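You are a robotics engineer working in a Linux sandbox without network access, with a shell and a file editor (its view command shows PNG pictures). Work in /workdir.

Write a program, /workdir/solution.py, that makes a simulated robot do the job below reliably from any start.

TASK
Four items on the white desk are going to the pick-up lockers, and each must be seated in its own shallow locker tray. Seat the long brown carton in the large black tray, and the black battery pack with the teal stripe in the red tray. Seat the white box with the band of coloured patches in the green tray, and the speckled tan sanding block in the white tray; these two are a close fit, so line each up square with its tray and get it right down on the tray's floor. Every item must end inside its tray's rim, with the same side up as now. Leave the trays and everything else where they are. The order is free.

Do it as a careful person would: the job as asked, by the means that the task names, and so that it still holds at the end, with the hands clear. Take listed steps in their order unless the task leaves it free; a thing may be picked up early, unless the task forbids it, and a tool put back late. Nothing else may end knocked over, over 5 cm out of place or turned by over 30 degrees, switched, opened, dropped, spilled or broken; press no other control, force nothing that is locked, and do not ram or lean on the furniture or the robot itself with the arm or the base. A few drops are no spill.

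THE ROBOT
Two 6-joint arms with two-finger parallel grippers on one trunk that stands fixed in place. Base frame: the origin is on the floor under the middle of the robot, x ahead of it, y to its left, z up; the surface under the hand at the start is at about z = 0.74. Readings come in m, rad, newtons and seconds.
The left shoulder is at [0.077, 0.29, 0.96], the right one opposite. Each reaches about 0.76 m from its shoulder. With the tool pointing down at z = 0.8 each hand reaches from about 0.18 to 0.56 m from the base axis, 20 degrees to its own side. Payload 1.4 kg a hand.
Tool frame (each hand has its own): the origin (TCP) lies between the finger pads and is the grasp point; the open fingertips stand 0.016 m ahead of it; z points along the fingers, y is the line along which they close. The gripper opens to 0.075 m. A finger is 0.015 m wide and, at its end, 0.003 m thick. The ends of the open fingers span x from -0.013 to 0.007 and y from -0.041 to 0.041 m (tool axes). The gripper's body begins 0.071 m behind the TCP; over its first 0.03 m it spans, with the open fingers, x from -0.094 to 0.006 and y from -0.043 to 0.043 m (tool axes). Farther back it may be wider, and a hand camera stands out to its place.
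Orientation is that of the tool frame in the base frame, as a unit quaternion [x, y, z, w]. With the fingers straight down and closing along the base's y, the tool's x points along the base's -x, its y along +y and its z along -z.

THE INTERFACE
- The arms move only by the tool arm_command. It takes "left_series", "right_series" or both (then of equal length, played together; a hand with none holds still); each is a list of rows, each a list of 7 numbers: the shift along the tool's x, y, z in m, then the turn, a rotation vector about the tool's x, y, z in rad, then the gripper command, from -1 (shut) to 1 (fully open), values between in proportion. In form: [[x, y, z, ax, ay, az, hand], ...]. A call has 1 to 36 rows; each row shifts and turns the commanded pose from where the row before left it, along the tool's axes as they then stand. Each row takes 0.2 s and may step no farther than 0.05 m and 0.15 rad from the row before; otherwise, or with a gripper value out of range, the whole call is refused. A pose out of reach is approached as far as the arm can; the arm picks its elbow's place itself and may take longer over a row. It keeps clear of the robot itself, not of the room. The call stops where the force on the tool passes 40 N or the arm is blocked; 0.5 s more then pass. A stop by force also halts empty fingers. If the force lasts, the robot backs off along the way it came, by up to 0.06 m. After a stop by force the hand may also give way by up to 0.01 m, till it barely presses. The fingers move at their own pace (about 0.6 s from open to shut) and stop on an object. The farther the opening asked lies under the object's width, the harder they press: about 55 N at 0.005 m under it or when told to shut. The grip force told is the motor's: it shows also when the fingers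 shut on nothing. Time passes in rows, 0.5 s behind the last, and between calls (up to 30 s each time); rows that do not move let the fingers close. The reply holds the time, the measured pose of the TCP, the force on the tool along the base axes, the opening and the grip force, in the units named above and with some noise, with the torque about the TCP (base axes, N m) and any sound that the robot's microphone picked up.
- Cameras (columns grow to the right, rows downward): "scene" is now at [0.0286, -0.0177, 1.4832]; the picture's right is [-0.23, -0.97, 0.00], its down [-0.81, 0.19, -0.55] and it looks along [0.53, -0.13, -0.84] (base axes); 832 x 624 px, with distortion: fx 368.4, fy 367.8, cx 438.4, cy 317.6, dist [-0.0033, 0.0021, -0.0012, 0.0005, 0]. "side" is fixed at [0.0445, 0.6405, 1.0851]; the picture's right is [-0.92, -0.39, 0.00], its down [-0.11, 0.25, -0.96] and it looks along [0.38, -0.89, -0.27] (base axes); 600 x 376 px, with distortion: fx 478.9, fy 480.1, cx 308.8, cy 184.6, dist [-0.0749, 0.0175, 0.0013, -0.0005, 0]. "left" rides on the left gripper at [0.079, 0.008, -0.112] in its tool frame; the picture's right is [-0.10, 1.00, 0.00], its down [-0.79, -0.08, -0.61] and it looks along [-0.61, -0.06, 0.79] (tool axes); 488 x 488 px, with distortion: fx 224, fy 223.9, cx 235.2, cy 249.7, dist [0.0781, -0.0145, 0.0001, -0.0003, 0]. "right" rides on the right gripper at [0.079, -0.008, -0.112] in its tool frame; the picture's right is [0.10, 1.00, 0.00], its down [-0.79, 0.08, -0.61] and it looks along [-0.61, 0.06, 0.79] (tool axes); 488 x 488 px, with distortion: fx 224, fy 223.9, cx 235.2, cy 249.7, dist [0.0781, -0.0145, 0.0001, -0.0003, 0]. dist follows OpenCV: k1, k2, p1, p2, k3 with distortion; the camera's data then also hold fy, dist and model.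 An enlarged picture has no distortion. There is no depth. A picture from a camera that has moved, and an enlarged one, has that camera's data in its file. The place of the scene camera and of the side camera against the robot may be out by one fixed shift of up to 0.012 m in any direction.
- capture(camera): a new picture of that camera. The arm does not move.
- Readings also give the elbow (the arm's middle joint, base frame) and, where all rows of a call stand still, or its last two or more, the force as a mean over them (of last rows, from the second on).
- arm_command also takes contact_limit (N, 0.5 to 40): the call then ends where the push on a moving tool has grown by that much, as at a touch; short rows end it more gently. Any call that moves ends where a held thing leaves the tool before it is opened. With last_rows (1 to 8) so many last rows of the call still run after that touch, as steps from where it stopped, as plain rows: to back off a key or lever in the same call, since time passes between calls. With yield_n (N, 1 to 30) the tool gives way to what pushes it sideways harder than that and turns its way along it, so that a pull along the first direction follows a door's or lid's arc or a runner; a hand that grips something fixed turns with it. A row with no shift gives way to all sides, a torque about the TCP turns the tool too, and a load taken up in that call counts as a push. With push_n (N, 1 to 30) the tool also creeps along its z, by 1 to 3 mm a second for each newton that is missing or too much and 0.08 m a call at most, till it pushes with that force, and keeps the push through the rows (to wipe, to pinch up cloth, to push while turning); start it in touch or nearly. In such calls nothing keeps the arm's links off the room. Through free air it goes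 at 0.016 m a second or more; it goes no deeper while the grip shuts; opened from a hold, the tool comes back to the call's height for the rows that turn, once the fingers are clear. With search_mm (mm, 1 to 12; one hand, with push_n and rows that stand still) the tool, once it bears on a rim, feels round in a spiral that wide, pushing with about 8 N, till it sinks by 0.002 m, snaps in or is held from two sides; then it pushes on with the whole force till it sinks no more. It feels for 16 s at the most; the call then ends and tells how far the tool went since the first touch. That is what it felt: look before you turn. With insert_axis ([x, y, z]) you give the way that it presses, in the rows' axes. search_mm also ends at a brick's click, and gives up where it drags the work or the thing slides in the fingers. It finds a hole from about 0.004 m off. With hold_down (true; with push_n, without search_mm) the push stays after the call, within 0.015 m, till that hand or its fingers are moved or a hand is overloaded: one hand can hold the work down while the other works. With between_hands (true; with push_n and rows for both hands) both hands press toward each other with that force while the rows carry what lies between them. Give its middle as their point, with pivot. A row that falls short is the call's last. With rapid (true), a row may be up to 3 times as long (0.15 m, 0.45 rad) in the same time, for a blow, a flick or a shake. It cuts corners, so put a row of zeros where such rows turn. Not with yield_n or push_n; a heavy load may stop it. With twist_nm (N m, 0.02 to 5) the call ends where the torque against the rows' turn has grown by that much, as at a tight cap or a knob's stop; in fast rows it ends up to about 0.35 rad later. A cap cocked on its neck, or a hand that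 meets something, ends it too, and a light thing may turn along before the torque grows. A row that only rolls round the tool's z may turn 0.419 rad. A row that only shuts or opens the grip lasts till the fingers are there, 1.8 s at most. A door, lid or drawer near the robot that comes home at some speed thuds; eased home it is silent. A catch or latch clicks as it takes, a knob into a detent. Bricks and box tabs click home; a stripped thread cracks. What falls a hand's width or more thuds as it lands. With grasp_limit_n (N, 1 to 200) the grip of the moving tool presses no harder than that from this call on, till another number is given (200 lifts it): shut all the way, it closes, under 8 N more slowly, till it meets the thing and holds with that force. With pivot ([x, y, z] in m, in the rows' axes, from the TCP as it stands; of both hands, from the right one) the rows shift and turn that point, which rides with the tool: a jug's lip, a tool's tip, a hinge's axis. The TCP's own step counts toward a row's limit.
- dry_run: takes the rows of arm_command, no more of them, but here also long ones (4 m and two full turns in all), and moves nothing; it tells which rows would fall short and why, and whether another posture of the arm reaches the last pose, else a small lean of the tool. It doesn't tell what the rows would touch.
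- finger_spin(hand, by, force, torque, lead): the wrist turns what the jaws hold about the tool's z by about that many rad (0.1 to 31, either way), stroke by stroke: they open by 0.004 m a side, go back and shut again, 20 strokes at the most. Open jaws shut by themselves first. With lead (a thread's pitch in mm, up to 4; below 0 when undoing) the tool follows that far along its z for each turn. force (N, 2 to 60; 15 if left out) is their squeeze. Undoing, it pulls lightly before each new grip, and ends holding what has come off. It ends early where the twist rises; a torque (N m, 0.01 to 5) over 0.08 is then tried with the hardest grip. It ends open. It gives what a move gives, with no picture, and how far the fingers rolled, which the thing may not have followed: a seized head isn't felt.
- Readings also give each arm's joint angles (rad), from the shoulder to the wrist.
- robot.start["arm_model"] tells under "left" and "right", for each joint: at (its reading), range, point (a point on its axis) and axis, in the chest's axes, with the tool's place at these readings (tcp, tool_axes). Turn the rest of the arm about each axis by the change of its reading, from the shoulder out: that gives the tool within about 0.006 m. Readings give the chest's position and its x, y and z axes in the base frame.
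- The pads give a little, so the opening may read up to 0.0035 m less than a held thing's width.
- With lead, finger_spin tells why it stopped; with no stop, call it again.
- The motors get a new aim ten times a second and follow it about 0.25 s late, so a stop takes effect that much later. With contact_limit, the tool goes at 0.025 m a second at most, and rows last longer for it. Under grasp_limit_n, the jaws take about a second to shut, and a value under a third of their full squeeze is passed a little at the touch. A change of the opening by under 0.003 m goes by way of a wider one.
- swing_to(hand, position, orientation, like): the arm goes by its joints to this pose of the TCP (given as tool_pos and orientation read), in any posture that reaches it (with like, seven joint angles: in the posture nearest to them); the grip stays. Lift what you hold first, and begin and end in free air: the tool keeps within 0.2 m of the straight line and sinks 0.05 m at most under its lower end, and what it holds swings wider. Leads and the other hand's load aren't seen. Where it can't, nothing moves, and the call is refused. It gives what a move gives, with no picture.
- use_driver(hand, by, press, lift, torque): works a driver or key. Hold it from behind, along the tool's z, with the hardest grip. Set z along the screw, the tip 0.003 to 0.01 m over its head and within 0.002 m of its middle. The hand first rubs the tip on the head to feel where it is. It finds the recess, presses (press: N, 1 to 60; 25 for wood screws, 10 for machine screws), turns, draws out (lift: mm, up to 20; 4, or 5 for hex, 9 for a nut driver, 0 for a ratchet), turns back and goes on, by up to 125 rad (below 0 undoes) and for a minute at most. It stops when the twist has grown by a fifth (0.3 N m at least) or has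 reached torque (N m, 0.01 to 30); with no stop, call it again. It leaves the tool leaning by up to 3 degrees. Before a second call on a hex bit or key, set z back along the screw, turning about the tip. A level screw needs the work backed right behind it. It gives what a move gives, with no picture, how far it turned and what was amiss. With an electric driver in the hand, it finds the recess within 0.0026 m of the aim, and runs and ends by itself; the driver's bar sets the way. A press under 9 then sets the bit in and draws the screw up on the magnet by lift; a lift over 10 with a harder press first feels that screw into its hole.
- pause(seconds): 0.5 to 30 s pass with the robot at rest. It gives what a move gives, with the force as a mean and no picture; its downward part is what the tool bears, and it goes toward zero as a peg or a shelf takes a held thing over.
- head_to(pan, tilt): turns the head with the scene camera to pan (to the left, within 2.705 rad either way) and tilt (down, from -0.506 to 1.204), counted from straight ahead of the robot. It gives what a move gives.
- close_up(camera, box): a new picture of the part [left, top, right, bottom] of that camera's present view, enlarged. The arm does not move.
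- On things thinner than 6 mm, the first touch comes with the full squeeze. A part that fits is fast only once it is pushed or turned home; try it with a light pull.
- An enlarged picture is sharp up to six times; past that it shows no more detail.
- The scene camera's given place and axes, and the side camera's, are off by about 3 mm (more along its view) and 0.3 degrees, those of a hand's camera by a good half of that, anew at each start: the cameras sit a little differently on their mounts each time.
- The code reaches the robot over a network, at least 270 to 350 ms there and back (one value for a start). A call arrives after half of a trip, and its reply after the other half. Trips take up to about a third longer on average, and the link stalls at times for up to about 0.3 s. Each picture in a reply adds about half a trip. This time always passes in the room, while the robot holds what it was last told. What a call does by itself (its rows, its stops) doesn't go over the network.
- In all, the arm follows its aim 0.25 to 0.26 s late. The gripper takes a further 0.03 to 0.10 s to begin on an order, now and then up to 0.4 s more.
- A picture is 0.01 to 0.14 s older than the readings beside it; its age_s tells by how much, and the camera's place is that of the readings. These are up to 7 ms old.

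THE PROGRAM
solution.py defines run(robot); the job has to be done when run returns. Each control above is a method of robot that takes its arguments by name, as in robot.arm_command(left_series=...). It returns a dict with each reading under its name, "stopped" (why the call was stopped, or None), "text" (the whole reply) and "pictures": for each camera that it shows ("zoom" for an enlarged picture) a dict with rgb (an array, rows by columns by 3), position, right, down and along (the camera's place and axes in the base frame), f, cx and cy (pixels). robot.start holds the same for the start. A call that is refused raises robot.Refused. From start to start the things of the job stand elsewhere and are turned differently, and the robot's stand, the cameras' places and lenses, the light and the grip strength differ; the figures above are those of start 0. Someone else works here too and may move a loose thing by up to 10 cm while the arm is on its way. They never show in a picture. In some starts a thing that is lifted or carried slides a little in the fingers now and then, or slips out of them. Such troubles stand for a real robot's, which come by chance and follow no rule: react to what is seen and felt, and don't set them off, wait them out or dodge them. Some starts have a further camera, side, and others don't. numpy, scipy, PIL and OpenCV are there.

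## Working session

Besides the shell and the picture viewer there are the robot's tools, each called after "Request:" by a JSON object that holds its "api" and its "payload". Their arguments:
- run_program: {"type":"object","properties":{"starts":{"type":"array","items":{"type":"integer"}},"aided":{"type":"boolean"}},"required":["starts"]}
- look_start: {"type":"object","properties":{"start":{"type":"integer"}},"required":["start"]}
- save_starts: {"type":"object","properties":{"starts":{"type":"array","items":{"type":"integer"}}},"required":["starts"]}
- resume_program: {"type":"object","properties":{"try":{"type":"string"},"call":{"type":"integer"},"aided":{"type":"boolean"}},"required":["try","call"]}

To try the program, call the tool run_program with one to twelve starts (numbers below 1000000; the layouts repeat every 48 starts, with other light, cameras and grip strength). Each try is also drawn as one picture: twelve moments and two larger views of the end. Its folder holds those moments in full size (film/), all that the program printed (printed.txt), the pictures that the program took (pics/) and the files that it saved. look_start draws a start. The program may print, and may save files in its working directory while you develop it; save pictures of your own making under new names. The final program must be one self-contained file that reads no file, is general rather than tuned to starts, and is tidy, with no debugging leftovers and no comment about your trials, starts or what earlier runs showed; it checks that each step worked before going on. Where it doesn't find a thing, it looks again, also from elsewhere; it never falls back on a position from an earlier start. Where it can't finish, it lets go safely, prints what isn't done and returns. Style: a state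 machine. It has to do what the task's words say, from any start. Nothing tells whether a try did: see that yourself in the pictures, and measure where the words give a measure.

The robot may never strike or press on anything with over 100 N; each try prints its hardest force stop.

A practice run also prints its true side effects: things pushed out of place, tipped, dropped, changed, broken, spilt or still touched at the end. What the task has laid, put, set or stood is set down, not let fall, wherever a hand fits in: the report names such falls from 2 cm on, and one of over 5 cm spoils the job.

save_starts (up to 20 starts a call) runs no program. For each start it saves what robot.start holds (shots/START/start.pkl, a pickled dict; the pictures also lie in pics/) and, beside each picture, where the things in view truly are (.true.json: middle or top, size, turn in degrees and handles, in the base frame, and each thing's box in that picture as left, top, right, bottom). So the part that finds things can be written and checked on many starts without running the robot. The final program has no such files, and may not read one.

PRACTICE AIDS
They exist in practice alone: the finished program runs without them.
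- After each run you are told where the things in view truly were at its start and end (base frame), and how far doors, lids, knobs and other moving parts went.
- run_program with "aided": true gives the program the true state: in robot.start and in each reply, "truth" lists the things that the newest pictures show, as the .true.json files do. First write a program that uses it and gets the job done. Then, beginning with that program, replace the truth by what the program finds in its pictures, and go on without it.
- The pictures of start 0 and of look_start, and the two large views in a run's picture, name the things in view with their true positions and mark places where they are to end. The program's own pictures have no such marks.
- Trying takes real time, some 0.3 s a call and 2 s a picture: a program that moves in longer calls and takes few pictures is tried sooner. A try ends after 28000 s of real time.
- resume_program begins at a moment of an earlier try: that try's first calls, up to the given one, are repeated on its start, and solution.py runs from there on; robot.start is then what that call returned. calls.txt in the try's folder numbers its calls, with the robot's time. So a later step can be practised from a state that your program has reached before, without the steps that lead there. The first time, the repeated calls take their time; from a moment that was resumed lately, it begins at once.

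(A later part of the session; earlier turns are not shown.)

```bash
cd /workdir; cat src/a_head.py src/b_vision.py
```

```text
"""Seat four items in their locker trays.

The head camera maps the desk.  A hand camera, matched against that map, tells where the hand
and the item in it truly are, and the arm is steered by it.  A state machine moves one item at
a time and ends only when a last survey shows every item seated.
"""
import itertools
from collections import Counter
from dataclasses import dataclass

import cv2
import numpy as np
from scipy.spatial.transform import Rotation

DESK_Z = 0.74
TRAY_WALL = 0.003
TRAY_FLOOR = 0.004
UP = np.array([0.0, 0.0, 1.0])


@dataclass(frozen=True)
class Shape:
    """Length, width and height of a thing, the radii of its upright, upper and lower edges, how far its
    colour tells it from its surroundings (0 to 1), and the heights of lines that run round its sides."""
    size: tuple
    corner: float
    upper: float
    lower: float
    distinct: float
    hollow: bool = False
    lines: tuple = ()

    @property
    def band(self):
        """The height at which the colour of the sides is judged."""
        return np.mean(self.lines) if self.lines else 0.67 * self.size[2]


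SHAPES = {
    "carton": Shape((0.160, 0.058, 0.052), 0.0007, 0.0007, 0.0005, 0.4),
    "battery": Shape((0.080, 0.056, 0.050), 0.006, 0.0055, 0.0055, 0.15, lines=(0.0345, 0.0435)),
    "white box": Shape((0.100, 0.060, 0.045), 0.0012, 0.0012, 0.0012, 0.0),
    "sanding block": Shape((0.110, 0.062, 0.030), 0.0025, 0.0025, 0.0025, 0.2),
    "black tray": Shape((0.200, 0.110, 0.020), 0.008, 0.0014, 0.005, 0.5, True),
    "red tray": Shape((0.120, 0.080, 0.016), 0.008, 0.0014, 0.005, 0.5, True),
    "green tray": Shape((0.120, 0.080, 0.016), 0.008, 0.0014, 0.005, 0.5, True),
    "white tray": Shape((0.120, 0.080, 0.016), 0.008, 0.0007, 0.0035, 0.0, True),
}
TRAY_OF = {"carton": "black tray", "white box": "green tray",
           "sanding block": "white tray", "battery": "red tray"}
CLOSE_FITS = ("white box", "sanding block")
PALE = ("white box", "sanding block", "white tray")    # the lamp's glare can bleach these
SQUEEZE = {"carton": 20, "white box": 28, "sanding block": 40, "battery": 45}    # newtons


# ---------------------------------------------------------------- poses (4 x 4 matrices)

def rot(vector):
    return Rotation.from_rotvec(vector).as_matrix()


def rotvec(matrix):
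    return Rotation.from_matrix(matrix).as_rotvec()


def pose(position=(0, 0, 0), axes=None):
    result = np.eye(4)
    result[:3, 3] = position
    if axes is not None:
        result[:3, :3] = axes
    return result


def turned(roll=0.0, pitch=0.0, yaw=0.0):
    """A turn given in degrees: pitch about y, then roll about x, then yaw about z."""
    return pose(axes=Rotation.from_euler("yxz", (pitch, roll, yaw), degrees=True).as_matrix())


def flat_pose(x, y, yaw, z=DESK_Z):
    return pose((x, y, z), rot(UP * yaw))


def inverse(frame):
    axes = frame[:3, :3].T
    return pose(-axes @ frame[:3, 3], axes)


def apply(frame, points):
    return np.asarray(points) @ frame[:3, :3].T + frame[:3, 3]


def apply_each(frames, points):
    return points @ np.swapaxes(frames[..., :3, :3], -1, -2) + frames[..., None, :3, 3]


def shifted(frame, shift):
    return pose(frame[:3, 3] + shift, frame[:3, :3])


def nudged(frame, step):
    """The frame shifted by step[:3] and turned about its origin by step[3:], in the outer axes."""
    return pose(frame[:3, 3] + step[:3], rot(step[3:]) @ frame[:3, :3])


def offset(frame, origin):
    """The step that nudges origin onto frame."""
    return np.r_[frame[:3, 3] - origin[:3, 3], rotvec(frame[:3, :3] @ origin[:3, :3].T)]


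def gap(frame, other):
    """The distance and the angle between two frames."""
    return np.linalg.norm(offset(frame, other).reshape(2, 3), axis=1)


def between(start, end, shift, turn):
    """Poses from start (left out) to end, in steps no longer than given."""
    count = max(1, int(np.ceil(max(gap(start, end) / (shift, turn)))))
    return [nudged(start, offset(end, start) * k / count) for k in range(1, count + 1)]


def yaw_of(frame):
    return np.arctan2(frame[1, 0], frame[0, 0])


def fold(angle):
    """The angle between two unsigned directions, from -90 to 90 degrees."""
    return (angle + np.pi / 2) % np.pi - np.pi / 2


def spread(shift, turn_degrees):
    """Standard deviations of a pose: three of its place and three of its turn."""
    return np.r_[np.broadcast_to(shift, 3), np.radians(np.broadcast_to(turn_degrees, 3))]


def unit(vectors):
    return vectors / np.maximum(np.linalg.norm(vectors, axis=-1, keepdims=True), 1e-12)


def corners_of(name, frame):
    """A thing's eight corners; those of its underside come first."""
    corners = np.array([(x, y, z) for z in (0, 1) for x in (-0.5, 0.5) for y in (-0.5, 0.5)])
    return apply(frame, corners * SHAPES[name].size)


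def without(things, *names):
    return {name: frame for name, frame in things.items() if name not in names}


# ---------------------------------------------------------------- pictures and edge models

class View:
    """An enlarged picture with its camera; the camera's x, y, z are right, down and along.
    mount is the camera's pose on what carries it."""

    def __init__(self, picture, mount=None):
        self.mount = pose() if mount is None else mount
        self.rgb = np.ascontiguousarray(picture["rgb"]).astype(np.float32)
        self.smooth = cv2.GaussianBlur(self.rgb, (0, 0), 0.8)
        self.focal = float(picture["f"])
        self.centre = np.array([picture["cx"], picture["cy"]], float)
        axes = np.column_stack([picture["right"], picture["down"], picture["along"]])
        self.camera = pose(picture["position"], Rotation.from_matrix(axes).as_matrix())
        self.hidden = np.zeros(self.rgb.shape[:2], np.uint8)
        brightest = np.maximum(np.percentile(self.smooth[::2, ::2, :2], 99.5, axis=(0, 1)), 200)
        self.glare = np.all(self.smooth[..., :2] > brightest - 12, axis=2).astype(np.float32)
        self._colours = {}

    @property
    def carrier(self):
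        return self.camera @ inverse(self.mount)

    def project(self, points, camera=None):
        camera = self.camera if camera is None else camera
        local = (np.asarray(points) - camera[:3, 3]) @ camera[:3, :3]
        return self.centre + self.focal * local[..., :2] / np.maximum(local[..., 2:], 1e-3)

    def shows(self, pixels, border=3):
        height, width = self.hidden.shape
        u, v = np.rint(pixels).astype(int).T
        inside = (u >= border) & (u < width - border) & (v >= border) & (v < height - border)
        return inside & (self.hidden[np.clip(v, 0, height - 1), np.clip(u, 0, width - 1)] == 0)

    def colour(self, name):
        """How much each pixel looks like the named thing, from 0 to 1."""
        if not self._colours:
            self._colours = colour_maps(cv2.GaussianBlur(self.rgb, (0, 0), 1.5))
        return self._colours[name]

    def side_colour(self, name, axis):
        """The same for an item's ends (axis 0) or long sides, which keep their colour where glare bleaches
        its top.  The coloured patches cover both ends of the white box, but only one of its long sides."""
        if name == "white box":
            return 1 - self.colour("carton") if axis else self.colour("patches")
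        return self.colour("stripe" if name == "battery" else "carton")


def ramp(values, low, high):
    return np.clip((values - low) / (high - low), 0, 1).astype(np.float32)


def colour_maps(rgb):
    """Colour likelihoods.  The light's tint is taken, for each brightness, from the pale pixels."""
    top = rgb.max(axis=2)
    pale = rgb.min(axis=2) > 0.72 * top
    levels, tints = [], []
    for level in range(60, 256, 15):
        band = rgb[::2, ::2][(pale & (np.abs(top - level) < 12))[::2, ::2]]
        if len(band) > 150:
            levels.append(level)
            tints.append(np.median(band / band.max(axis=1, keepdims=True), axis=0))
    if levels:
        rgb = rgb / np.dstack([np.interp(top, levels, channel) for channel in np.transpose(tints)])
    red, green, blue = np.moveaxis(rgb.astype(np.float32), 2, 0)
    top = rgb.max(axis=2) + 8
    vivid = 1 - (rgb.min(axis=2) + 8) / top
    warmth = (red - blue) / top
    yellowish = ramp((green - blue) / (np.abs(red - blue) + 3), 0.15, 0.3) * ramp(red - green, -4, 2)
    brown = yellowish * ramp(warmth, 0.25, 0.4)
    white = ramp(vivid, 0.3, 0.15) * ramp(top, 50, 80) * ramp(red - blue, 30, 15)
    teal = (np.minimum(green, blue * 1.25) - red) / top * ramp((green - blue) / top, -0.1, 0)
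    shaded = ramp(top / cv2.dilate(top, np.ones((31, 31))), 0.8, 0.6)
    return {
        "carton": brown,
        "sanding block": yellowish * ramp(red - blue, 5, 14) * ramp(top, 90, 140),
        "battery": np.maximum(ramp(top, 225, 165) * ramp(vivid, 0.45, 0.3), ramp(teal, 0.1, 0.25)),
        "stripe": np.maximum(ramp(teal, 0.0, 0.1), ramp(top, 36, 24)),
        "white box": white,
        "patches": np.maximum.reduce([ramp(vivid, 0.08, 0.18), ramp(top, 110, 70), shaded]) * (1 - brown),
        "black tray": ramp(top, 85, 55) * ramp(vivid, 0.5, 0.35),
        "red tray": ramp((red - np.maximum(green, blue)) / top, 0.4, 0.55),
        "green tray": ramp((green - np.maximum(red, blue)) / top, 0.15, 0.3),
        "white tray": white,
    }


def sample(image, pixels):
    grid = np.asarray(pixels, np.float32).reshape(-1, pixels.shape[-2], 2)
    values = cv2.remap(image, grid, None, cv2.INTER_LINEAR, borderMode=cv2.BORDER_REPLICATE)
    return values.reshape(pixels.shape[:-1] + image.shape[2:])


class EdgeModel:
    """Short pieces of a thing's edges, about the middle of its underside."""
    PIECE = 0.007

    def __init__(self, shape):
        half, height = np.array(shape.size[:2]) / 2, shape.size[2]
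        walls = []
        for axis, sign in itertools.product((0, 1), (-1, 1)):
            out = sign * np.eye(3)[axis]
            walls.append((out * half[axis], np.eye(3)[1 - axis] * (half[1 - axis] - shape.corner - 0.001), out))
        if shape.corner > 0.005:
            for angle in np.radians(np.arange(22.5, 360, 45)):
                out = np.array([np.cos(angle), np.sin(angle), 0])
                centre = np.sign(out) * np.r_[half - shape.corner, 0]
                walls.append((centre + out * shape.corner * 0.98, np.cross(UP, out) * shape.corner * 0.35, out))
        edges = []
        for foot, reach, out in walls:
            edges.append((foot + UP * height, reach, UP, out, shape.upper, True))
            edges.append((foot, reach, -UP, out, shape.lower, True))
            edges += [(foot + UP * z, reach, out, out, 0.0, False) for z in shape.lines]
            if shape.hollow:
                edges.append((foot - out * TRAY_WALL + UP * height, reach, UP, -out, shape.upper, False))
        if not shape.hollow:
            for x, y in itertools.product((-1, 1), repeat=2):
                edges.append(((x * half[0], y * half[1], height / 2), UP * (height / 2 - shape.upper - 0.001),
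                              (x, 0, 0), (0, y, 0), shape.corner, True))
        rows = []
        for middle, reach, *rest in edges:
            count = max(1, round(2 * np.linalg.norm(reach) / self.PIECE))
            rows += [np.hstack([middle + reach * ((2 * k + 1) / count - 1), reach / count, *rest])
                     for k in range(count)]
        self.point, self.half_piece, self.face_a, self.face_b, self.radius, outer = np.split(
            np.array(rows), [3, 6, 9, 12, 13], axis=1)
        self.distinct = outer[:, 0] * shape.distinct
        grid = np.array(list(itertools.product(np.linspace(-0.8, 0.8, 7), np.linspace(-0.75, 0.75, 5))))
        self.top = np.c_[grid * half, np.full(len(grid), TRAY_FLOOR if shape.hollow else height)]
        self.sides, self.side_normals = np.stack([(foot + along * reach + UP * shape.band, out)
                                                  for foot, reach, out in walls[:4]
                                                  for along in np.linspace(-0.8, 0.8, 9)], axis=1)

    def seen_from(self, eye):
        """Which pieces face the eye, where their rounded edges appear, how crisp they are,
        and how surely the thing's colour ends at them."""
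        sight = unit(eye - self.point)
        a = np.sum(sight * self.face_a, axis=1, keepdims=True)
        b = np.sum(sight * self.face_b, axis=1, keepdims=True)
        crease = (a > 0) & (b > 0)
        normal = unit(np.where(crease, self.face_a + self.face_b, np.abs(b) * self.face_a + np.abs(a) * self.face_b))
        points = self.point + self.radius * (normal - self.face_a - self.face_b)
        crisp = np.where(crease, 1 / (1 + (self.radius / 0.002) ** 2), 1.0)
        return (np.maximum(a, b) > 0.06)[:, 0], points, crisp[:, 0], self.distinct * ~crease[:, 0]


MODELS = {name: EdgeModel(shape) for name, shape in SHAPES.items()}


def solids(name):
    """The boxes (low corner, high corner) that make up a thing."""
    length, width, height = SHAPES[name].size
    x, y, w = length / 2, width / 2, TRAY_WALL
    if not SHAPES[name].hollow:
        return [((-x, -y, 0), (x, y, height))]
    return [((-x, -y, 0), (w - x, y, height)), ((x - w, -y, 0), (x, y, height)),
            ((-x, -y, 0), (x, w - y, height)), ((-x, y - w, 0), (x, y, height))]


def covered(points, eye, things):
    """Which points lie behind one of the things (name: pose), seen from the eye."""
    result = np.zeros(len(points), bool)
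    for name, frame in things.items():
        local = inverse(frame)
        start, end = apply(local, points), apply(local, eye)
        way = np.where(np.abs(end - start) < 1e-9, 1e-9, end - start)
        grow = 0.0 if SHAPES[name].hollow else 0.0008
        for low, high in solids(name):
            a, b = (np.array(low) - grow - start) / way, (np.array(high) + grow - start) / way
            near, far = np.minimum(a, b).max(axis=1), np.maximum(a, b).min(axis=1)
            result |= (near < far) & (far > 0) & (near < 1)
    return result


class Pieces:
    """The edge pieces of some things (name: pose) that a view shows, and the picture's edges beside them."""

    def __init__(self, view, camera, things, occluders):
        parts = []
        everything = {**occluders, **things}
        for index, (name, frame) in enumerate(things.items()):
            model = MODELS[name]
            keep, points, crisp, distinct = model.seen_from(apply(inverse(frame), camera[:3, 3]))
            world = apply(frame, points)
            first, last = (view.project(apply(frame, points + s * model.half_piece), camera) for s in (-1, 1))
            keep &= view.shows(first) & view.shows(last) & (np.linalg.norm(last - first, axis=1) > 2)
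            keep &= (world - camera[:3, 3]) @ camera[:3, 2] > 0.02
            if keep.any():
                keep &= ~covered(world, camera[:3, 3], without(everything, name))
            normal = unit(last - first) @ np.array([[0.0, 1.0], [-1.0, 0.0]])
            middle = view.project(apply(frame, UP * SHAPES[name].size[2] / 2), camera)
            normal *= np.where(np.sum(normal * (first - middle), axis=1, keepdims=True) < 0, -1, 1)
            parts.append([part[keep] for part in (np.full(len(keep), index), points, world, crisp, distinct,
                                                  (last - first) / 2, normal)])
        (self.owner, self.points, self.world, self.crisp, self.distinct,
         self.tangent, self.normal) = map(np.concatenate, zip(*parts))
        self.pixels = view.project(self.world, camera)
        self.view, self.names = view, list(things)
        self.places = self.strength = None

    def __len__(self):
        return len(self.points)

    def search(self, reach):
        """Finds the edges within reach pixels across each piece: their places and strengths."""
        across = np.arange(-reach - 4, reach + 5, dtype=float)
        along = np.linspace(-1, 1, 7)
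        grid = (self.pixels[:, None, None] + along[:, None, None] * self.tangent[:, None, None]
                + across[:, None] * self.normal[:, None, None])
        profile = sample(self.view.smooth, grid).mean(axis=1)
        slope = (profile[:, 2:] - profile[:, :-2]) / 2
        size = np.sqrt(np.mean(slope ** 2, axis=2))
        sharp = np.sqrt(np.mean((slope[:, 3:-3] - (slope[:, :-6] + slope[:, 6:]) / 2) ** 2, axis=2))
        before, here, after = size[:, 2:-4], size[:, 3:-3], size[:, 4:-2]
        contrast = np.minimum(here, sharp) * ((here > before) & (here >= after))
        strength = contrast ** 2 / (contrast ** 2 + 1.0) * (0.55 + 0.45 * contrast / (contrast + 8))
        for index in np.unique(self.owner[self.distinct > 0]):
            own = self.owner == index
            colour = sample(self.view.colour(self.names[index]), grid[own, 3])
            ends_here = ramp(colour[:, 1:-7] - colour[:, 7:-1], 0.0, 0.5)
            strength[own] *= 1 - self.distinct[own, None] * (1 - ends_here)
        places = across[4:-4] + np.clip((after - before) / (2 * (2 * here - before - after) + 1e-6), -0.5, 0.5)
        best = np.argsort(-strength, axis=1)[:, :10]
        self.places = np.take_along_axis(places, best, 1)
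        self.strength = np.take_along_axis(strength, best, 1)

    def slopes(self, world, camera, origin):
        """Pixels that each piece moves across itself for a nudge of its thing about the origin."""
        local = apply(inverse(camera), world)
        depth = local[:, 2:]
        slope = np.c_[self.normal, -np.sum(self.normal * local[:, :2] / depth, axis=1)]
        slope = slope * self.view.focal / depth @ camera[:3, :3].T
        return np.c_[slope, np.cross(world - origin, slope)]


@dataclass
class Guess:
    """A pose to be refined, with the pose expected beforehand and its spread."""
    pose: np.ndarray
    spread: np.ndarray
    prior: np.ndarray = None

    def __post_init__(self):
        if self.prior is None:
            self.prior = self.pose


FIXED = spread(1e-6, 1e-4)


def best_step(pieces, slopes, deviation):
    """An annealed random search for the nudge that puts the most pieces on strong edges."""
    random = np.random.default_rng(0)
    typical = np.sqrt(np.mean((slopes * deviation) ** 2) * 6)
    reach = int(np.clip(3 * typical, 6, 50))
    pieces.search(reach)
    ticks = np.arange(-reach - 2, reach + 2.25, 0.5)
    steps = random.normal(size=(2500, 6)) * deviation
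    steps[0] = 0
    rows = np.arange(len(pieces))
    for width in np.geomspace(max(1.5, typical / 4), 1.1, 5):
        nearness = np.exp(-0.5 * ((ticks[:, None] - pieces.places[:, None]) / width) ** 2)
        table = ((pieces.strength[:, None] ** 2 * nearness).max(axis=2) * pieces.crisp[:, None]).astype(np.float32)
        table[:, [0, -1]] = 0
        columns = np.clip((steps @ slopes.T - ticks[0]) * 2 + 0.5, 0, len(ticks) - 1).astype(int)
        score = table[rows, columns].mean(axis=1) - 0.002 * np.sum((steps / deviation) ** 2, axis=1)
        parents = steps[np.argsort(-score)[:50]]
        firmness = slopes.T @ slopes / len(pieces) / (0.5 * width) ** 2 + np.diag(4 / deviation ** 2)
        scatter = np.linalg.inv(np.linalg.cholesky(firmness))
        steps = np.vstack([parents, np.repeat(parents, 24, axis=0) + random.normal(size=(1200, 6)) @ scatter])
    return parents[0]


def seek_thing(view, camera, name, frame, deviation, occluders):
    pieces = Pieces(view, camera, {name: frame}, occluders)
    if len(pieces) < 6:
        return frame
    return nudged(frame, best_step(pieces, pieces.slopes(pieces.world, camera, frame[:3, 3]), deviation))


def seek_carrier(view, carrier, deviation, things, occluders):
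    camera = carrier @ view.mount
    pieces = Pieces(view, camera, things, occluders)
    if len(pieces) < 6:
        return carrier
    return nudged(carrier, best_step(pieces, -pieces.slopes(pieces.world, camera, carrier[:3, 3]), deviation))


def fit_edges(view, carrier, guesses, occluders, widths=(1.6, 1.0)):
    """Refines the guesses for the camera's carrier and the things together, in place, until the things'
    edges lie on those of the picture.  widths: the blur (pixels) allowed in each round."""
    unknowns = [carrier] + list(guesses.values())
    stiffness = np.concatenate([1 / guess.spread ** 2 for guess in unknowns])
    for width in widths:
        things = {name: guess.pose for name, guess in guesses.items()}
        pieces = Pieces(view, carrier.pose @ view.mount, things, occluders)
        if not len(pieces):
            return
        pieces.search(int(2.5 * width + 2))
        for _ in range(4):
            camera = carrier.pose @ view.mount
            frames = np.array([guess.pose for guess in unknowns[1:]])[pieces.owner]
            world = np.einsum("nij,nj->ni", frames[:, :3, :3], pieces.points) + frames[:, :3, 3]
            moved = np.sum((view.project(world, camera) - pieces.pixels) * pieces.normal, axis=1)
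            misses = pieces.places - moved[:, None]
            odds = pieces.strength ** 2 * np.exp(-0.5 * (misses / width) ** 2)
            total = odds.sum(axis=1) + 1e-12
            weight = pieces.crisp * total / (total + 0.08) / (width ** 2 + 0.5)
            rows = np.zeros((len(pieces), len(unknowns), 6))
            rows[:, 0] = -pieces.slopes(world, camera, carrier.pose[:3, 3])
            rows[np.arange(len(pieces)), pieces.owner + 1] = pieces.slopes(world, camera, frames[:, :3, 3])
            rows = rows.reshape(len(pieces), -1)
            pull = stiffness * np.concatenate([offset(guess.prior, guess.pose) for guess in unknowns])
            pull += rows.T @ (weight * (odds * misses).sum(axis=1) / total)
            steps = np.linalg.solve(np.diag(stiffness) + rows.T @ (rows * weight[:, None]), pull)
            for guess, step in zip(unknowns, steps.reshape(-1, 6)):
                guess.pose = nudged(guess.pose, step)


@dataclass
class Match:
    """How well a thing fits a picture: the shares of its edges and of its colour that are found,
    and how many of its edge pieces are in sight."""
    edges: float
    colour: float
    count: float

    @property
    def score(self):
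        return self.edges * min(1.0, 0.4 + self.colour)

    @property
    def certainty(self):
        return self.score * min(1.0, self.count / 25)


def colour_share(view, camera, name, frame, occluders):
    """The share of a thing that shows its colour.  An item is judged by its sides as well as by its top,
    which is left out where the lamp bleaches it or, at a flat angle, is mirrored in it."""
    model, eye = MODELS[name], apply(inverse(frame), camera[:3, 3])
    top, sides = (view.project(apply(frame, points), camera) for points in (model.top, model.sides))

    def share(colour, points, weights):
        world = apply(frame, points)
        weights = weights * view.shows(view.project(world, camera))
        weights = weights * ~covered(world, camera[:3, 3], without(occluders, name))
        return float(np.average(colour, weights=weights)) if np.count_nonzero(weights) > 4 else 1.0

    top_colour, unbleached = sample(view.colour(name), top), (sample(view.glare, top) < 0.5) | (name not in PALE)
    if SHAPES[name].hollow:
        filled = any(TRAY_OF.get(item) == name and np.linalg.norm((place - frame)[:2, 3]) < 0.03
                     for item, place in occluders.items())
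        return 1.0 if filled else share(top_colour, model.top, unbleached)
    side_colour = np.where(model.side_normals[:, 0], *(sample(view.side_colour(name, axis), sides) for axis in (0, 1)))
    facing = np.sum(unit(eye - model.sides) * model.side_normals, axis=1)
    return min(share(top_colour, model.top, unbleached & (unit(eye - model.top)[:, 2] > 0.62)),
               share(side_colour, model.sides, np.maximum(facing - 0.2, 0)))


def match(view, camera, name, frame, occluders):
    pieces = Pieces(view, camera, {name: frame}, occluders)
    if len(pieces) < 4:
        return Match(0.0, 0.0, 0.0)
    pieces.search(4)
    found, weights = (pieces.strength * np.exp(-0.5 * (pieces.places / 1.3) ** 2)).max(axis=1), pieces.crisp
    if name in TRAY_OF:
        bleached = np.minimum(*(sample(view.glare, pieces.pixels + way * pieces.normal) for way in (-4, 4)))
        weights = weights * (1 - 0.65 * bleached)
    return Match(float(np.average(found, weights=weights)), colour_share(view, camera, name, frame, occluders),
                 float(weights.sum()))


def settle_on_edges(view, carrier, name, frame, deviation, occluders):
    """The best pose of one thing near the given one, and how well it fits."""
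    camera = carrier @ view.mount
    guess = Guess(seek_thing(view, camera, name, frame, deviation, occluders), 2 * deviation, frame)
    fit_edges(view, Guess(carrier, FIXED), {name: guess}, occluders)
    return guess.pose, match(view, camera, name, guess.pose, occluders)


def level_spread(shift, turn_degrees):
    return spread((shift, shift, 1e-6), (1e-4, 1e-4, turn_degrees))


def fill_hull(mask, pixels):
    cv2.fillConvexPoly(mask, cv2.convexHull(np.rint(np.clip(pixels, -5000, 5000)).astype(np.int32)), 1)
```

```bash
cd /workdir; cat src/c_survey.py src/d_hand.py
```

```text
# ---------------------------------------------------------------- finding things from the head camera

class TopView:
    """A level square of the room, seen from above and turned by any angle."""
    MIDDLE = np.array([0.52, -0.05])
    CELL = 0.002
    SIZE = 400

    def __init__(self, view, z):
        ticks = (np.arange(self.SIZE) - self.SIZE / 2) * self.CELL
        x, y = np.meshgrid(ticks + self.MIDDLE[0], ticks + self.MIDDLE[1])
        self.points = np.stack([x, y, np.full_like(x, z)], axis=-1)
        self.pixels = view.project(self.points)
        self.rgb = sample(cv2.GaussianBlur(view.rgb, (0, 0), 1.0), self.pixels)

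    def turned(self, image, yaw):
        half = self.SIZE / 2
        matrix = cv2.getRotationMatrix2D((half, half), np.degrees(yaw), 1.0)
        return cv2.warpAffine(image, matrix, (self.SIZE, self.SIZE), borderMode=cv2.BORDER_REPLICATE)

    def place(self, column, row, yaw):
        cells = np.array([column - self.SIZE / 2, row - self.SIZE / 2, 0])
        return self.MIDDLE + (rot(UP * yaw) @ cells)[:2] * self.CELL


def find_desk_corner(view):
    """The desk's near left corner, where two long edges between its pale top and the dark floor meet."""
    top = TopView(view, DESK_Z)
    light = cv2.blur(top.rgb.min(axis=2), (3, 3))
    light = light / (light + 80)
    step = np.array([[-1, 0, 0, 0, 0, 0, 1]], np.float32)
    front_edge = cv2.blur(cv2.filter2D(light, -1, step), (1, 165), anchor=(0, 164))
    left_edge = cv2.blur(cv2.filter2D(light, -1, -step.T), (150, 1), anchor=(0, 0))
    inside = cv2.blur(light, (150, 120), anchor=(0, 119))
    before, beside = cv2.blur(light, (20, 120), anchor=(19, 119)), cv2.blur(light, (110, 15), anchor=(0, 0))
    score = np.prod(np.maximum([front_edge, left_edge, inside - before, inside - beside], 0), axis=0)
    _, best, _, (column, row) = cv2.minMaxLoc(cv2.GaussianBlur(score * (top.points[..., 1] > -0.1), (0, 0), 2))
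    return top.place(column, row, 0.0) if best > 0.0008 else None


class OutlineFinder:
    """Searches the whole desk for the outline and colour of a thing that stands flat on it."""
    YAWS = np.radians(np.arange(-90, 90, 4.0))
    KERNEL = np.array([[0.25, -0.25, -0.5, 0, 0.5, 0.25, -0.25]], np.float32)

    def __init__(self, view, inset):
        self.view, self.inset = view, inset
        self.levels = {}

    def level(self, z):
        """The top view at this height and, for each yaw, its edges across x and across y.
        Glare counts as a faint edge, since it may hide one."""
        if z not in self.levels:
            top, edges = TopView(self.view, z), []
            faint = 1.5 * sample(self.view.glare, top.pixels)
            for yaw in self.YAWS:
                image, least = top.turned(top.rgb, yaw), top.turned(faint, yaw)
                slopes = (cv2.filter2D(cv2.blur(image, (1, 7)), -1, self.KERNEL),
                          cv2.filter2D(cv2.blur(image, (7, 1)), -1, self.KERNEL.T))
                sizes = [np.maximum(cv2.transform(np.abs(slope), np.full((1, 3), 1 / 3)), least) for slope in slopes]
                edges.append([(255 * size / (size + 4)).astype(np.uint8) for size in sizes])
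            self.levels[z] = top, edges
        return self.levels[z]

    def candidates(self, name, count, taken):
        """The likeliest poses.  taken marks pixels that belong to something else."""
        view, size, is_item = self.view, SHAPES[name].size, name in TRAY_OF
        (_, foot_edges), (top, top_edges) = self.level(DESK_Z), self.level(DESK_Z + size[2])
        colour = sample(np.maximum(view.colour(name), view.glare * (is_item and name in PALE)) * (taken == 0), top.pixels)
        band = TopView(view, DESK_Z + SHAPES[name].band).pixels
        side_colours = [cv2.dilate(sample(view.side_colour(name, axis), band), np.ones((3, 3))) for axis in (0, 1)]
        allowed = (self.inset(top.points) > 0).astype(np.float32)
        halves = [int(round(side / 2 / top.CELL)) for side in size[:2]]
        cells = np.arange(top.SIZE, dtype=np.float32) - top.SIZE / 2
        ranked = []
        for yaw, upper, lower in zip(self.YAWS, top_edges, foot_edges):
            eye = rot(-UP * yaw)[:2, :2] @ (view.camera[:2, 3] - top.MIDDLE) / top.CELL
            outline, outline_length, sides, sides_length = 0, 0, 0, 1e-3
            for axis in (0, 1):
                span = 2 * halves[1 - axis] - 7
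                lines = [cv2.blur(image.astype(np.float32), (1, span) if axis == 0 else (span, 1))
                         for image in (upper[axis], lower[axis], top.turned(side_colours[axis], yaw))]
                for sign in (-1, 1):
                    faces_eye = np.expand_dims(sign * (eye[axis] - cells) > halves[axis] + 40, axis).astype(np.float32)
                    upper_line, lower_line, side = (np.roll(line, -sign * halves[axis], 1 - axis) for line in lines)
                    outline, outline_length = outline + upper_line + lower_line * faces_eye, outline_length + faces_eye + 1
                    sides, sides_length = sides + side * faces_eye, sides_length + faces_eye
            fill = cv2.blur(top.turned(colour, yaw), (2 * halves[0] - 3, 2 * halves[1] - 3))
            if is_item:
                fill = np.minimum(fill, 0.25 + sides / sides_length)
            score = outline / outline_length * np.minimum(1, 1.3 * fill) * top.turned(allowed, yaw)
            for _ in range(3):
                _, best, _, (column, row) = cv2.minMaxLoc(score)
                ranked.append((best, *top.place(column, row, yaw), yaw))
                cv2.circle(score, (column, row), 8, 0, -1)
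        chosen = []
        for _, x, y, yaw in sorted(ranked, reverse=True):
            if all(np.hypot(x - cx, y - cy) > 0.008 or abs(fold(yaw - cyaw)) > 0.2 for cx, cy, cyaw in chosen):
                chosen.append((x, y, yaw))
        return [flat_pose(*candidate) for candidate in chosen[:count]]


# ---------------------------------------------------------------- the gripper's shape (tool axes)

FULL_OPENING = 0.075
FINGER_FRONT = 0.007
# Cuts across a finger: their z, the x of the slanted back edge, and the finger's thickness.
FINGER_SECTIONS = ((0.016, -0.010, 0.003), (0.006, -0.021, 0.005), (-0.008, -0.036, 0.010),
                   (-0.024, -0.053, 0.020), (-0.036, -0.066, 0.032), (-0.066, -0.094, 0.034))


def finger_outline(opening, side):
    return np.array([[(x, side * (opening / 2 + y), z) for x in (back, FINGER_FRONT) for y in (0, thickness)]
                     for z, back, thickness in FINGER_SECTIONS])


def hand_spheres(opening):
    """Rows of x, y, z and radius that outline the fingers, the gripper's body and its camera."""
    fingers = np.vstack([finger_outline(opening, side).reshape(-1, 3) for side in (-1, 1)])
    body = [(x, y, -0.09, 0.02) for x in (-0.076, -0.044, -0.012) for y in (-0.028, 0, 0.028)]
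    rest = [(-0.044, 0, -0.13, 0.038), (-0.044, 0, -0.166, 0.04), (0.04, 0, -0.125, 0.01), (0.088, 0, -0.123, 0.02)]
    return np.vstack([np.c_[fingers, np.zeros(len(fingers))], body, rest])


def hide(view, hulls, angle=0.02):
    """Marks the part of a hand camera's view that some convex bodies cover, and an angle round them."""
    mask, margin = np.zeros_like(view.hidden), 2 * int(view.focal * angle) + 1
    for hull in hulls:
        fill_hull(mask, view.project(hull, view.mount))
    view.hidden |= cv2.dilate(mask, np.ones((margin, margin), np.uint8))


def hide_palm(view):
    hide(view, [list(itertools.product((-0.094, 0.014), (-0.055, 0.055), (-0.062, -0.10)))])


def hide_fingers(view, opening):
    outlines = [finger_outline(opening, side) for side in (-1, 1)]
    hide(view, [np.vstack(pair) for sections in outlines for pair in zip(sections, sections[1:])])
```

```bash
cd /workdir; cat src/e_arm.py src/f_desk.py
```

```text
# ---------------------------------------------------------------- the arms

class Kinematics:
    """One arm in closed form.  Joint values here are: swing, shoulder pitch from upright, elbow bend,
    wrist pitch, wrist side angle and tool roll."""
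    SHOULDER_OUT = 0.02
    UPPER_ARM = 0.264
    FOREARM = np.hypot(0.245, 0.06)
    FOREARM_RISE = np.arctan2(0.06, 0.245)
    WRIST = 0.074
    WRIST_IN_TOOL = np.array([-0.044, 0.0, -0.1664])
    LOW = np.array([-1.6, -1.50, FOREARM_RISE + 0.1, -1.53, -1.5, -2.05])
    HIGH = np.array([1.6, 2.03, 3.0, 1.53, 1.5, 2.05])

    def __init__(self, base):
        self.base = np.asarray(base, float)

    def solve(self, tools):
        """Joint values for tool poses, and by how much each pose lies within the stretched arm's reach."""
        x, z = tools[..., :3, 0], tools[..., :3, 2]
        wrist = tools[..., :3, 3] + tools[..., :3, :3] @ self.WRIST_IN_TOOL - self.base
        swing = np.arctan2(wrist[..., 1], wrist[..., 0])
        outward = np.stack([np.cos(swing), np.sin(swing), 0 * swing], axis=-1)
        sideways = np.cross(UP, outward)
        pitch = np.arctan2(-z[..., 2], np.sum(z * outward, axis=-1))
        side = np.arcsin(np.clip(np.sum(z * sideways, axis=-1), -1, 1))
        under = -np.sin(pitch)[..., None] * outward - np.cos(pitch)[..., None] * UP
        roll = np.arctan2(np.sum(np.cross(under, x) * z, axis=-1), np.sum(under * x, axis=-1))
        out = np.hypot(wrist[..., 0], wrist[..., 1]) - self.SHOULDER_OUT - self.WRIST * np.cos(pitch)
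        up = wrist[..., 2] + self.WRIST * np.sin(pitch)
        cosine = (out ** 2 + up ** 2 - self.UPPER_ARM ** 2 - self.FOREARM ** 2) / (2 * self.UPPER_ARM * self.FOREARM)
        bend = np.arccos(np.clip(cosine, -1, 1))
        shoulder = np.arctan2(out, up) - np.arctan2(self.FOREARM * np.sin(bend),
                                                    self.UPPER_ARM + self.FOREARM * np.cos(bend))
        elbow = bend + self.FOREARM_RISE
        joints = np.stack([swing, shoulder, elbow, pitch - shoulder - elbow + np.pi / 2, side, roll], axis=-1)
        return joints, self.UPPER_ARM + self.FOREARM - np.hypot(out, up)

    def play(self, joints):
        """The angle between the joints and the nearest end of their ranges; the straight elbow doesn't count."""
        return np.minimum(np.delete(joints - self.LOW, 2, axis=-1).min(axis=-1), (self.HIGH - joints).min(axis=-1))

    def links(self, joints):
        """The places of the elbow and of the wrist's pitch joint."""
        swing, shoulder, elbow = np.moveaxis(joints[..., :3, None], -2, 0)
        outward = np.concatenate([np.cos(swing), np.sin(swing), 0 * swing], axis=-1)
        forearm = shoulder + elbow - self.FOREARM_RISE
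        elbow_at = (self.base + outward * (self.SHOULDER_OUT + self.UPPER_ARM * np.sin(shoulder))
                    + UP * self.UPPER_ARM * np.cos(shoulder))
        return elbow_at, elbow_at + self.FOREARM * (outward * np.sin(forearm) + UP * np.cos(forearm))

    def tool(self, joints):
        wrist = rot(UP * joints[0]) @ rot([0, joints[1:4].sum() - np.pi / 2, 0])
        axes = wrist @ rot(UP * joints[4]) @ rot([0, np.pi / 2, 0]) @ rot(UP * joints[5])
        return pose(self.links(joints)[1] + wrist[:, 0] * self.WRIST - axes @ self.WRIST_IN_TOOL, axes)


class Halted(Exception):
    """A move ended early."""


class Arm:
    """Steers one arm by its true pose, which is its reading plus the error last seen by its camera."""
    PARKED = np.array([0.0, -0.9, 2.12, 1.13, 0.0, 0.0])
    FRICTION = np.radians([0.19, 0.68, 0.34, 0.28, 0.2, 0.21])    # how far each moving joint trails its aim
    MOST_SAG = 0.1
    MOST_FORCE = 22
    MOST_SIDE_LAG = 0.0095    # the swing bears no weight, so only a touch holds the wrist this far from its aim
    FULL_REACH = 0.0035    # reach to spare; as the elbow straightens, the force readings become useless
    EASY_REACH = 0.008
    CLOSE_UP = [44, 0, 444, 340]

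    def __init__(self, robot, side):
        self.robot, self.side, self.reply = robot, side, robot.start
        points = np.array(robot.start["arm_model"][side]["point"]) + robot.start["chest position"]
        self.kinematics = Kinematics((*points[0, :2], points[1, 2]))
        self.mount = inverse(self.reading) @ View(robot.start["pictures"][side]).camera
        self.command, self.grip = self.reading, 1.0
        self.error, self.sag = np.zeros(6), np.zeros(6)
        self.last_seen = None    # the reading at which the camera last found the tool's true pose
        self.wariness = 1.0      # how much a plan counts the nearness of furniture
        self.located = self.parked = self.settled = False

    @property
    def reading(self):
        axes = Rotation.from_quat(self.reply[self.side + "_orientation"]).as_matrix()
        return pose(self.reply[self.side + "_tool_pos"], axes)

    @property
    def tool(self):
        return nudged(self.reading, self.error)

    @property
    def opening(self):
        return self.reply[self.side + "_grip_width"]

    def as_read(self, tools):
        """What the readings would be with the tool truly at these poses."""
        readings = np.array(tools)
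        readings[..., :3, 3] -= self.error[:3]
        readings[..., :3, :3] = rot(-self.error[3:]) @ readings[..., :3, :3]
        return readings

    def solve(self, tools):
        """Joint values that bring the tool truly to these poses, and the reach to spare."""
        return self.kinematics.solve(self.as_read(tools))

    def drawn_in(self, tools, spare=EASY_REACH):
        """The poses, moved toward the shoulder where they leave less reach to spare than given."""
        tools = np.array(tools)
        for _ in range(4):
            excess = np.maximum(spare - self.solve(tools)[1], 0)
            tools[..., :3, 3] += unit((self.kinematics.base - tools[..., :3, 3]) * (1, 1, 0)) * excess[..., None]
        return tools

    def joint_path(self, *stations):
        """Poses on straight lines through the given joint values."""
        return [nudged(self.kinematics.tool(joints), self.error) for start, end in zip(stations, stations[1:])
                for joints in np.linspace(start, end, 2 + int(np.abs(end - start).max() / 0.08))[1:]]

    def send(self, commands, **options):
        stations = [self.command]
        for command in commands:
            stations += between(stations[-1], command, 0.045, 0.14)
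        self.settled = False
        for first in range(0, len(stations) - 1, 36):
            batch = stations[first:first + 37]
            rows = [[*offset(inverse(start) @ end, pose()).tolist(), self.grip] for start, end in zip(batch, batch[1:])]
            self.reply = self.robot.arm_command(**{self.side + "_series": rows}, **options)
            self.command = batch[-1]
            fell_short = any("out of reach" in key for key in self.reply)
            if self.reply["stopped"] or (fell_short and gap(self.command, self.reading)[0] > 0.05):
                self.command = self.reading
                raise Halted(self.reply["stopped"] or "out of reach")

    def follow(self, path, **options):
        """Moves along true poses.  Each soft joint is aimed ahead by its sag and by its friction,
        and turns slowly under a load, so that the tool doesn't dip."""
        self.settle()
        here = self.kinematics.solve(self.reading)[0]
        lag = self.kinematics.solve(self.command)[0] - here
        self.sag = self.sag.clip(lag - self.FRICTION, lag + self.FRICTION).clip(-self.MOST_SAG, self.MOST_SAG)
        lead, commands, pace = lag - self.sag, [], 0.03 if self.grip < 0 else 0.09
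        for station in self.solve(path)[0]:
            lead = np.clip(lead + self.FRICTION * (station - here) / 0.003, -self.FRICTION, self.FRICTION)
            commands += [self.kinematics.tool(np.clip(joints + self.sag + lead, Kinematics.LOW, Kinematics.HIGH))
                         for joints in np.linspace(here, station, 2 + int(np.abs(station - here)[1:4].max() / pace))[1:]]
            here = station
        self.parked = False
        self.send(commands, **options)
        self.settle()
        if self.presses():
            self.relax()
            raise Halted("the arm presses on something")

    def presses(self):
        wrist, aim = ((apply(frame, Kinematics.WRIST_IN_TOOL) - self.kinematics.base) * (1, 1, 0)
                      for frame in (self.reading, self.command))
        return (np.linalg.norm(np.cross(unit(wrist), aim)) > self.MOST_SIDE_LAG
                or np.linalg.norm(self.reply[self.side + "_wrist_force"]) > self.MOST_FORCE)

    def move_to(self, tool, step=0.015, **options):
        self.settle()
        self.follow(between(self.tool, self.drawn_in(tool, self.FULL_REACH), step, 4 * step), **options)

    def rise(self, height):
        self.settle()
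        self.steer(self.drawn_in(shifted(self.tool, UP * height)), 0.008, 0.01, 2)

    def relax(self):
        """Aims the motors at where the tool is, so that it neither presses nor bears its load."""
        self.settle()
        self.send([self.reading])
        self.sag = np.zeros(6)

    def settle(self):
        """Waits until the arm stands still."""
        for _ in range(8):
            if self.settled:
                return
            before = self.reading
            self.reply = self.robot.pause(seconds=0.5)
            self.settled = np.all(gap(before, self.reading) < (0.0005, 0.004))

    def steer(self, tool, tolerance, step=0.006, rounds=3, **options):
        """Moves to a pose, and corrects by the readings until it is within the tolerance."""
        tool = self.drawn_in(tool, self.FULL_REACH)
        for _ in range(rounds):
            self.settle()
            if np.all(gap(tool, self.tool) < (tolerance, 8 * tolerance)):
                return
            self.move_to(tool, step, **options)
            if "contact_limit" in options and self.tool[2, 3] > tool[2, 3] + 0.021:
                self.relax()
                raise Halted("the hand rests on something")

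    def set_opening(self, opening, **options):
        self.grip = float(np.clip(2 * opening / FULL_OPENING - 1, -1, 1))
        self.send([self.command], **options)
        self.settle()

    def open_to(self, opening):
        """Opens the fingers.  If something stops them from outside, they give way again so as not to lift it."""
        self.set_opening(opening)
        if self.opening < opening - 0.002:
            self.set_opening(self.opening - 0.0035)

    def park(self):
        """Folds the arm straight back toward its shoulder, then swings it out of the head camera's view."""
        if not self.parked:
            self.settle()
            joints = self.solve(self.tool)[0]
            self.follow(self.joint_path(joints, np.r_[joints[0], self.PARKED[1:]], self.PARKED))
            self.parked = True
            self.settle()
            if gap(self.command, self.reading)[0] > 0.008:
                self.command = self.reading

    def picture(self):
        """A view from the hand's camera, placed by the true pose of the tool."""
        self.settle()
        self.reply = {**self.reply, **self.robot.close_up(camera=self.side, box=self.CLOSE_UP)}
        view = View(self.reply["pictures"]["zoom"], self.mount)
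        view.camera = self.tool @ self.mount
        hide_palm(view)
        return view


# ---------------------------------------------------------------- the map of the desk

@dataclass
class Obstacle:
    """A box about the middle of its underside; a hollow one has only the walls of a tray."""
    frame: np.ndarray
    size: tuple
    hollow: bool = False

    def distance(self, points):
        half = np.array(self.size) / 2
        beyond = np.abs(apply(inverse(self.frame), points) - UP * half[2]) - half
        across = np.linalg.norm(np.maximum(beyond[..., :2], 0), axis=-1) + np.minimum(beyond[..., :2].max(axis=-1), 0)
        if self.hollow:
            across = np.maximum(across, -across - TRAY_WALL)
        return (np.hypot(np.maximum(across, 0), np.maximum(beyond[..., 2], 0))
                + np.minimum(np.maximum(across, beyond[..., 2]), 0))


def obstacle(name, frame):
    return Obstacle(frame, SHAPES[name].size, SHAPES[name].hollow)


def underside(name):
    """Points spread over an item's underside."""
    length, width, _ = SHAPES[name].size
    along = np.linspace(-length / 2, length / 2, 2 + int(length / 0.015))
    return np.array(list(itertools.product(along, np.linspace(-width / 2, width / 2, 5), [0.0])))


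def room_in_tray(name, local, tray=None):
    """How far an item's underside, posed in the frame of a tray (its own by default), stays inside the rim."""
    inner = np.array(SHAPES[tray or TRAY_OF[name]].size[:2]) / 2 - TRAY_WALL
    return np.min(inner - np.abs(corners_of(name, local)[:4, :2]))


@dataclass
class Sighting:
    """What a hand picture tells: the tool's true pose, the things' poses, and how well each thing fits."""
    tool: np.ndarray
    things: dict
    fits: dict

    @property
    def quality(self):
        return sum(fit.edges * fit.count for fit in self.fits.values()) / (5 + sum(fit.count for fit in self.fits.values()))

    @property
    def support(self):
        """How many more edge pieces are found than chance would give."""
        return sum((fit.edges - 0.25) * fit.count for fit in self.fits.values())


class Desk:
    """Where the desk and the things on it are, as the cameras last showed."""
    WORK_AREA = np.array([0.49, 0.5])
    # Furniture round the work area, from the desk's near left corner: ranges of x and y, and height.
    FURNITURE = {"tent": ((0.068, 0.8), (-1.1, -0.505), 1.0), "spools": ((0.5, 0.8), (-0.505, 0.0), 0.4),
                 "left rack foot": ((0.435, 0.8), (-0.075, -0.055), 0.015),
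                 "right rack foot": ((0.435, 0.8), (-0.505, -0.485), 0.015),
                 "side table": ((0.0, 0.8), (0.09, 0.8), 0.15), "lamp": ((0.1, 0.8), (0.23, 0.8), 0.6)}
    SEARCH_ORDER = ("green tray", "red tray", "black tray", "carton", "battery",
                    "sanding block", "white tray", "white box")
    LOOK_ALIKE = {"battery": "black tray", "sanding block": "carton", "white box": "white tray"}
    LEAST_SCORE = {**dict.fromkeys(SHAPES, 0.42), "black tray": 0.3, "sanding block": 0.39, "white box": 0.48}
    GOOD_SCORE = 0.55

    def __init__(self):
        self.corner = None
        self.things = {}

    def inset(self, points):
        """How far points lie inside the work area."""
        inward = (points[..., :2] - self.corner) * (1, -1)
        return np.minimum(inward, self.WORK_AREA - inward).min(axis=-1)

    def obstacles(self, *leave_out):
        result = {name: obstacle(name, frame) for name, frame in without(self.things, *leave_out).items()}
        for name, (xs, ys, height) in self.FURNITURE.items():
            middle = self.corner + (np.mean(xs), np.mean(ys))
            result[name] = Obstacle(flat_pose(*middle, 0.0), (np.ptp(xs), np.ptp(ys), height))
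        return result

    def overlaps(self, name, frame, other, depth=0.012):
        """Whether a thing at this pose would reach that far into another's footprint."""
        footprint = Obstacle(flat_pose(*self.things[other][:2, 3], yaw_of(self.things[other]), 0.0),
                             (*SHAPES[other].size[:2], 2.0))
        return footprint.distance(apply(frame, underside(name))).min() < -depth

    def trays_under(self, name, frame):
        return [other for other in self.things
                if name in TRAY_OF and SHAPES[other].hollow and self.overlaps(name, frame, other, 0.002)]

    def freedom(self, name, shift, turn_degrees):
        """The spread of a thing's pose.  Only an item on or in a tray may stand higher or askew."""
        if self.trays_under(name, self.things[name]):
            return spread(shift, turn_degrees)
        return level_spread(shift, turn_degrees)

    def is_seated(self, name):
        if name not in self.things or TRAY_OF[name] not in self.things:
            return False
        local = inverse(self.things[TRAY_OF[name]]) @ self.things[name]
        heights = corners_of(name, local)[:4, 2] - TRAY_FLOOR
        return room_in_tray(name, local) > -0.002 and heights.max() < 0.0065

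    def search(self, view, names, strictness=1.0):
        """Finds the named things in a view of the desk; those that it doesn't show leave the map.
        Known trays are checked last, when it is clear which items hide parts of them."""
        finder = OutlineFinder(view, self.inset)
        for name in sorted((name for name in self.SEARCH_ORDER if name in names),
                           key=lambda name: SHAPES[name].hollow and name in self.things):
            self.search_for(view, finder, name, strictness * self.LEAST_SCORE[name])

    def search_for(self, view, finder, name, least):
        """A thing's known pose is preferred, and of two things that would share a place the surer one stays.
        A known tray that fits poorly stays while an unseen item may be lying on it."""
        known, hollow = self.things.pop(name, None), SHAPES[name].hollow
        alike = {other: match(view, view.camera, other, frame, self.things).certainty
                 for other, frame in self.things.items() if SHAPES[other].hollow == hollow}
        found, still_there = [], 0.0
        if known is not None:
            frame, fit = self.fit_level(view, name, known)
            still_there = fit.certainty
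            found.append((1.14 * still_there, still_there, frame))
        if still_there < self.GOOD_SCORE:
            taken = view.hidden.copy()
            for other, frame in self.things.items():
                if other == self.LOOK_ALIKE.get(name) or alike.get(other, 0) > self.GOOD_SCORE:
                    fill_hull(taken, view.project(corners_of(other, frame)))
            for candidate in finder.candidates(name, 6, taken):
                frame, fit = self.fit_resting(view, name, candidate)
                found.append((fit.certainty * (0.88 if self.trays_under(name, frame) else 1.0), fit.certainty, frame))
        for _, certainty, frame in sorted(found, key=lambda entry: -entry[0]):
            in_the_way = [other for other in alike if self.overlaps(name, frame, other)]
            if certainty > max([least] + [alike[other] for other in in_the_way]):
                self.things = {**without(self.things, *in_the_way), name: frame}
                return
        if hollow and still_there > least / 2 and not set(TRAY_OF) <= set(self.things):
            self.things[name] = known

    def fit_level(self, view, name, frame):
        return settle_on_edges(view, view.carrier, name, frame, level_spread(0.004, 2), self.things)

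    def fit_resting(self, view, name, frame):
        """The best pose near one on the desk.  Over a tray, an item stands on its floor or lies on its rim."""
        trays = self.trays_under(name, frame)
        if not trays:
            return self.fit_level(view, name, frame)
        top, rim = pose(UP * SHAPES[name].size[2]), SHAPES[trays[0]].size[2]
        sight = (view.camera - frame @ top)[:3, 3]
        rise, to_tray = sight / sight[2], inverse(self.things[trays[0]])
        on_floor, fit = self.fit_level(view, name, shifted(frame, rise * TRAY_FLOOR))
        if fit.certainty > self.GOOD_SCORE and room_in_tray(name, to_tray @ on_floor, trays[0]) > -0.004:
            return on_floor, fit
        starts = [shifted(frame @ top @ turned(*tilt) @ inverse(top), rise * 0.6 * rim)
                  for tilt in ((13, 0), (-13, 0), (0, 7), (0, -7))] + [shifted(frame, rise * rim)]
        on_rim = [settle_on_edges(view, view.carrier, name, start, spread((0.005, 0.005, 0.002), 3), self.things)
                  for start in starts]
        on_rim = [found for found in on_rim if room_in_tray(name, to_tray @ found[0], trays[0]) < 0.004]
        return max([(on_floor, fit)] + on_rim, key=lambda found: found[1].certainty)

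    def locate_hand(self, view, expected, deviation, held):
        """Finds the hand in the map, first near the expected pose and then farther off; a pose that is farther
        off needs much more support from the picture.  held: the item in the hand, posed in the tool's axes."""
        best = self.sighting(view, expected, deviation, expected, held)
        wide = spread(0.008, 2.5)
        to_beat = best.support + 3 + 12 * np.mean(1 - deviation / wide)
        for turn in ((0, 0, 0), (0, 4, 0), (0, -4, 0), (4, 0, 0), (-4, 0, 0)):
            if best.quality > 0.48:
                break
            other = self.sighting(view, nudged(expected, spread(0.0, turn)), wide, expected, held)
            if other.support > to_beat:
                best, to_beat = other, other.support + 3
        return best

    def sighting(self, view, tool, deviation, expected, held):
        things = without(self.things, *held)
        for scale in (1.0, 0.4):
            occluders = {name: tool @ frame for name, frame in held.items()}
            tool = seek_carrier(view, tool, deviation * scale, things, occluders)
        hand = Guess(tool, 1.5 * deviation, expected)
        guesses = {name: Guess(frame, self.freedom(name, 0.0015, 0.8)) for name, frame in things.items()}
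        fit_edges(view, hand, guesses, occluders)
        things = {name: guess.pose for name, guess in guesses.items()}
        return Sighting(hand.pose, things, {name: match(view, hand.pose @ view.mount, name, frame, {**things, **occluders})
                                            for name, frame in things.items()})
```

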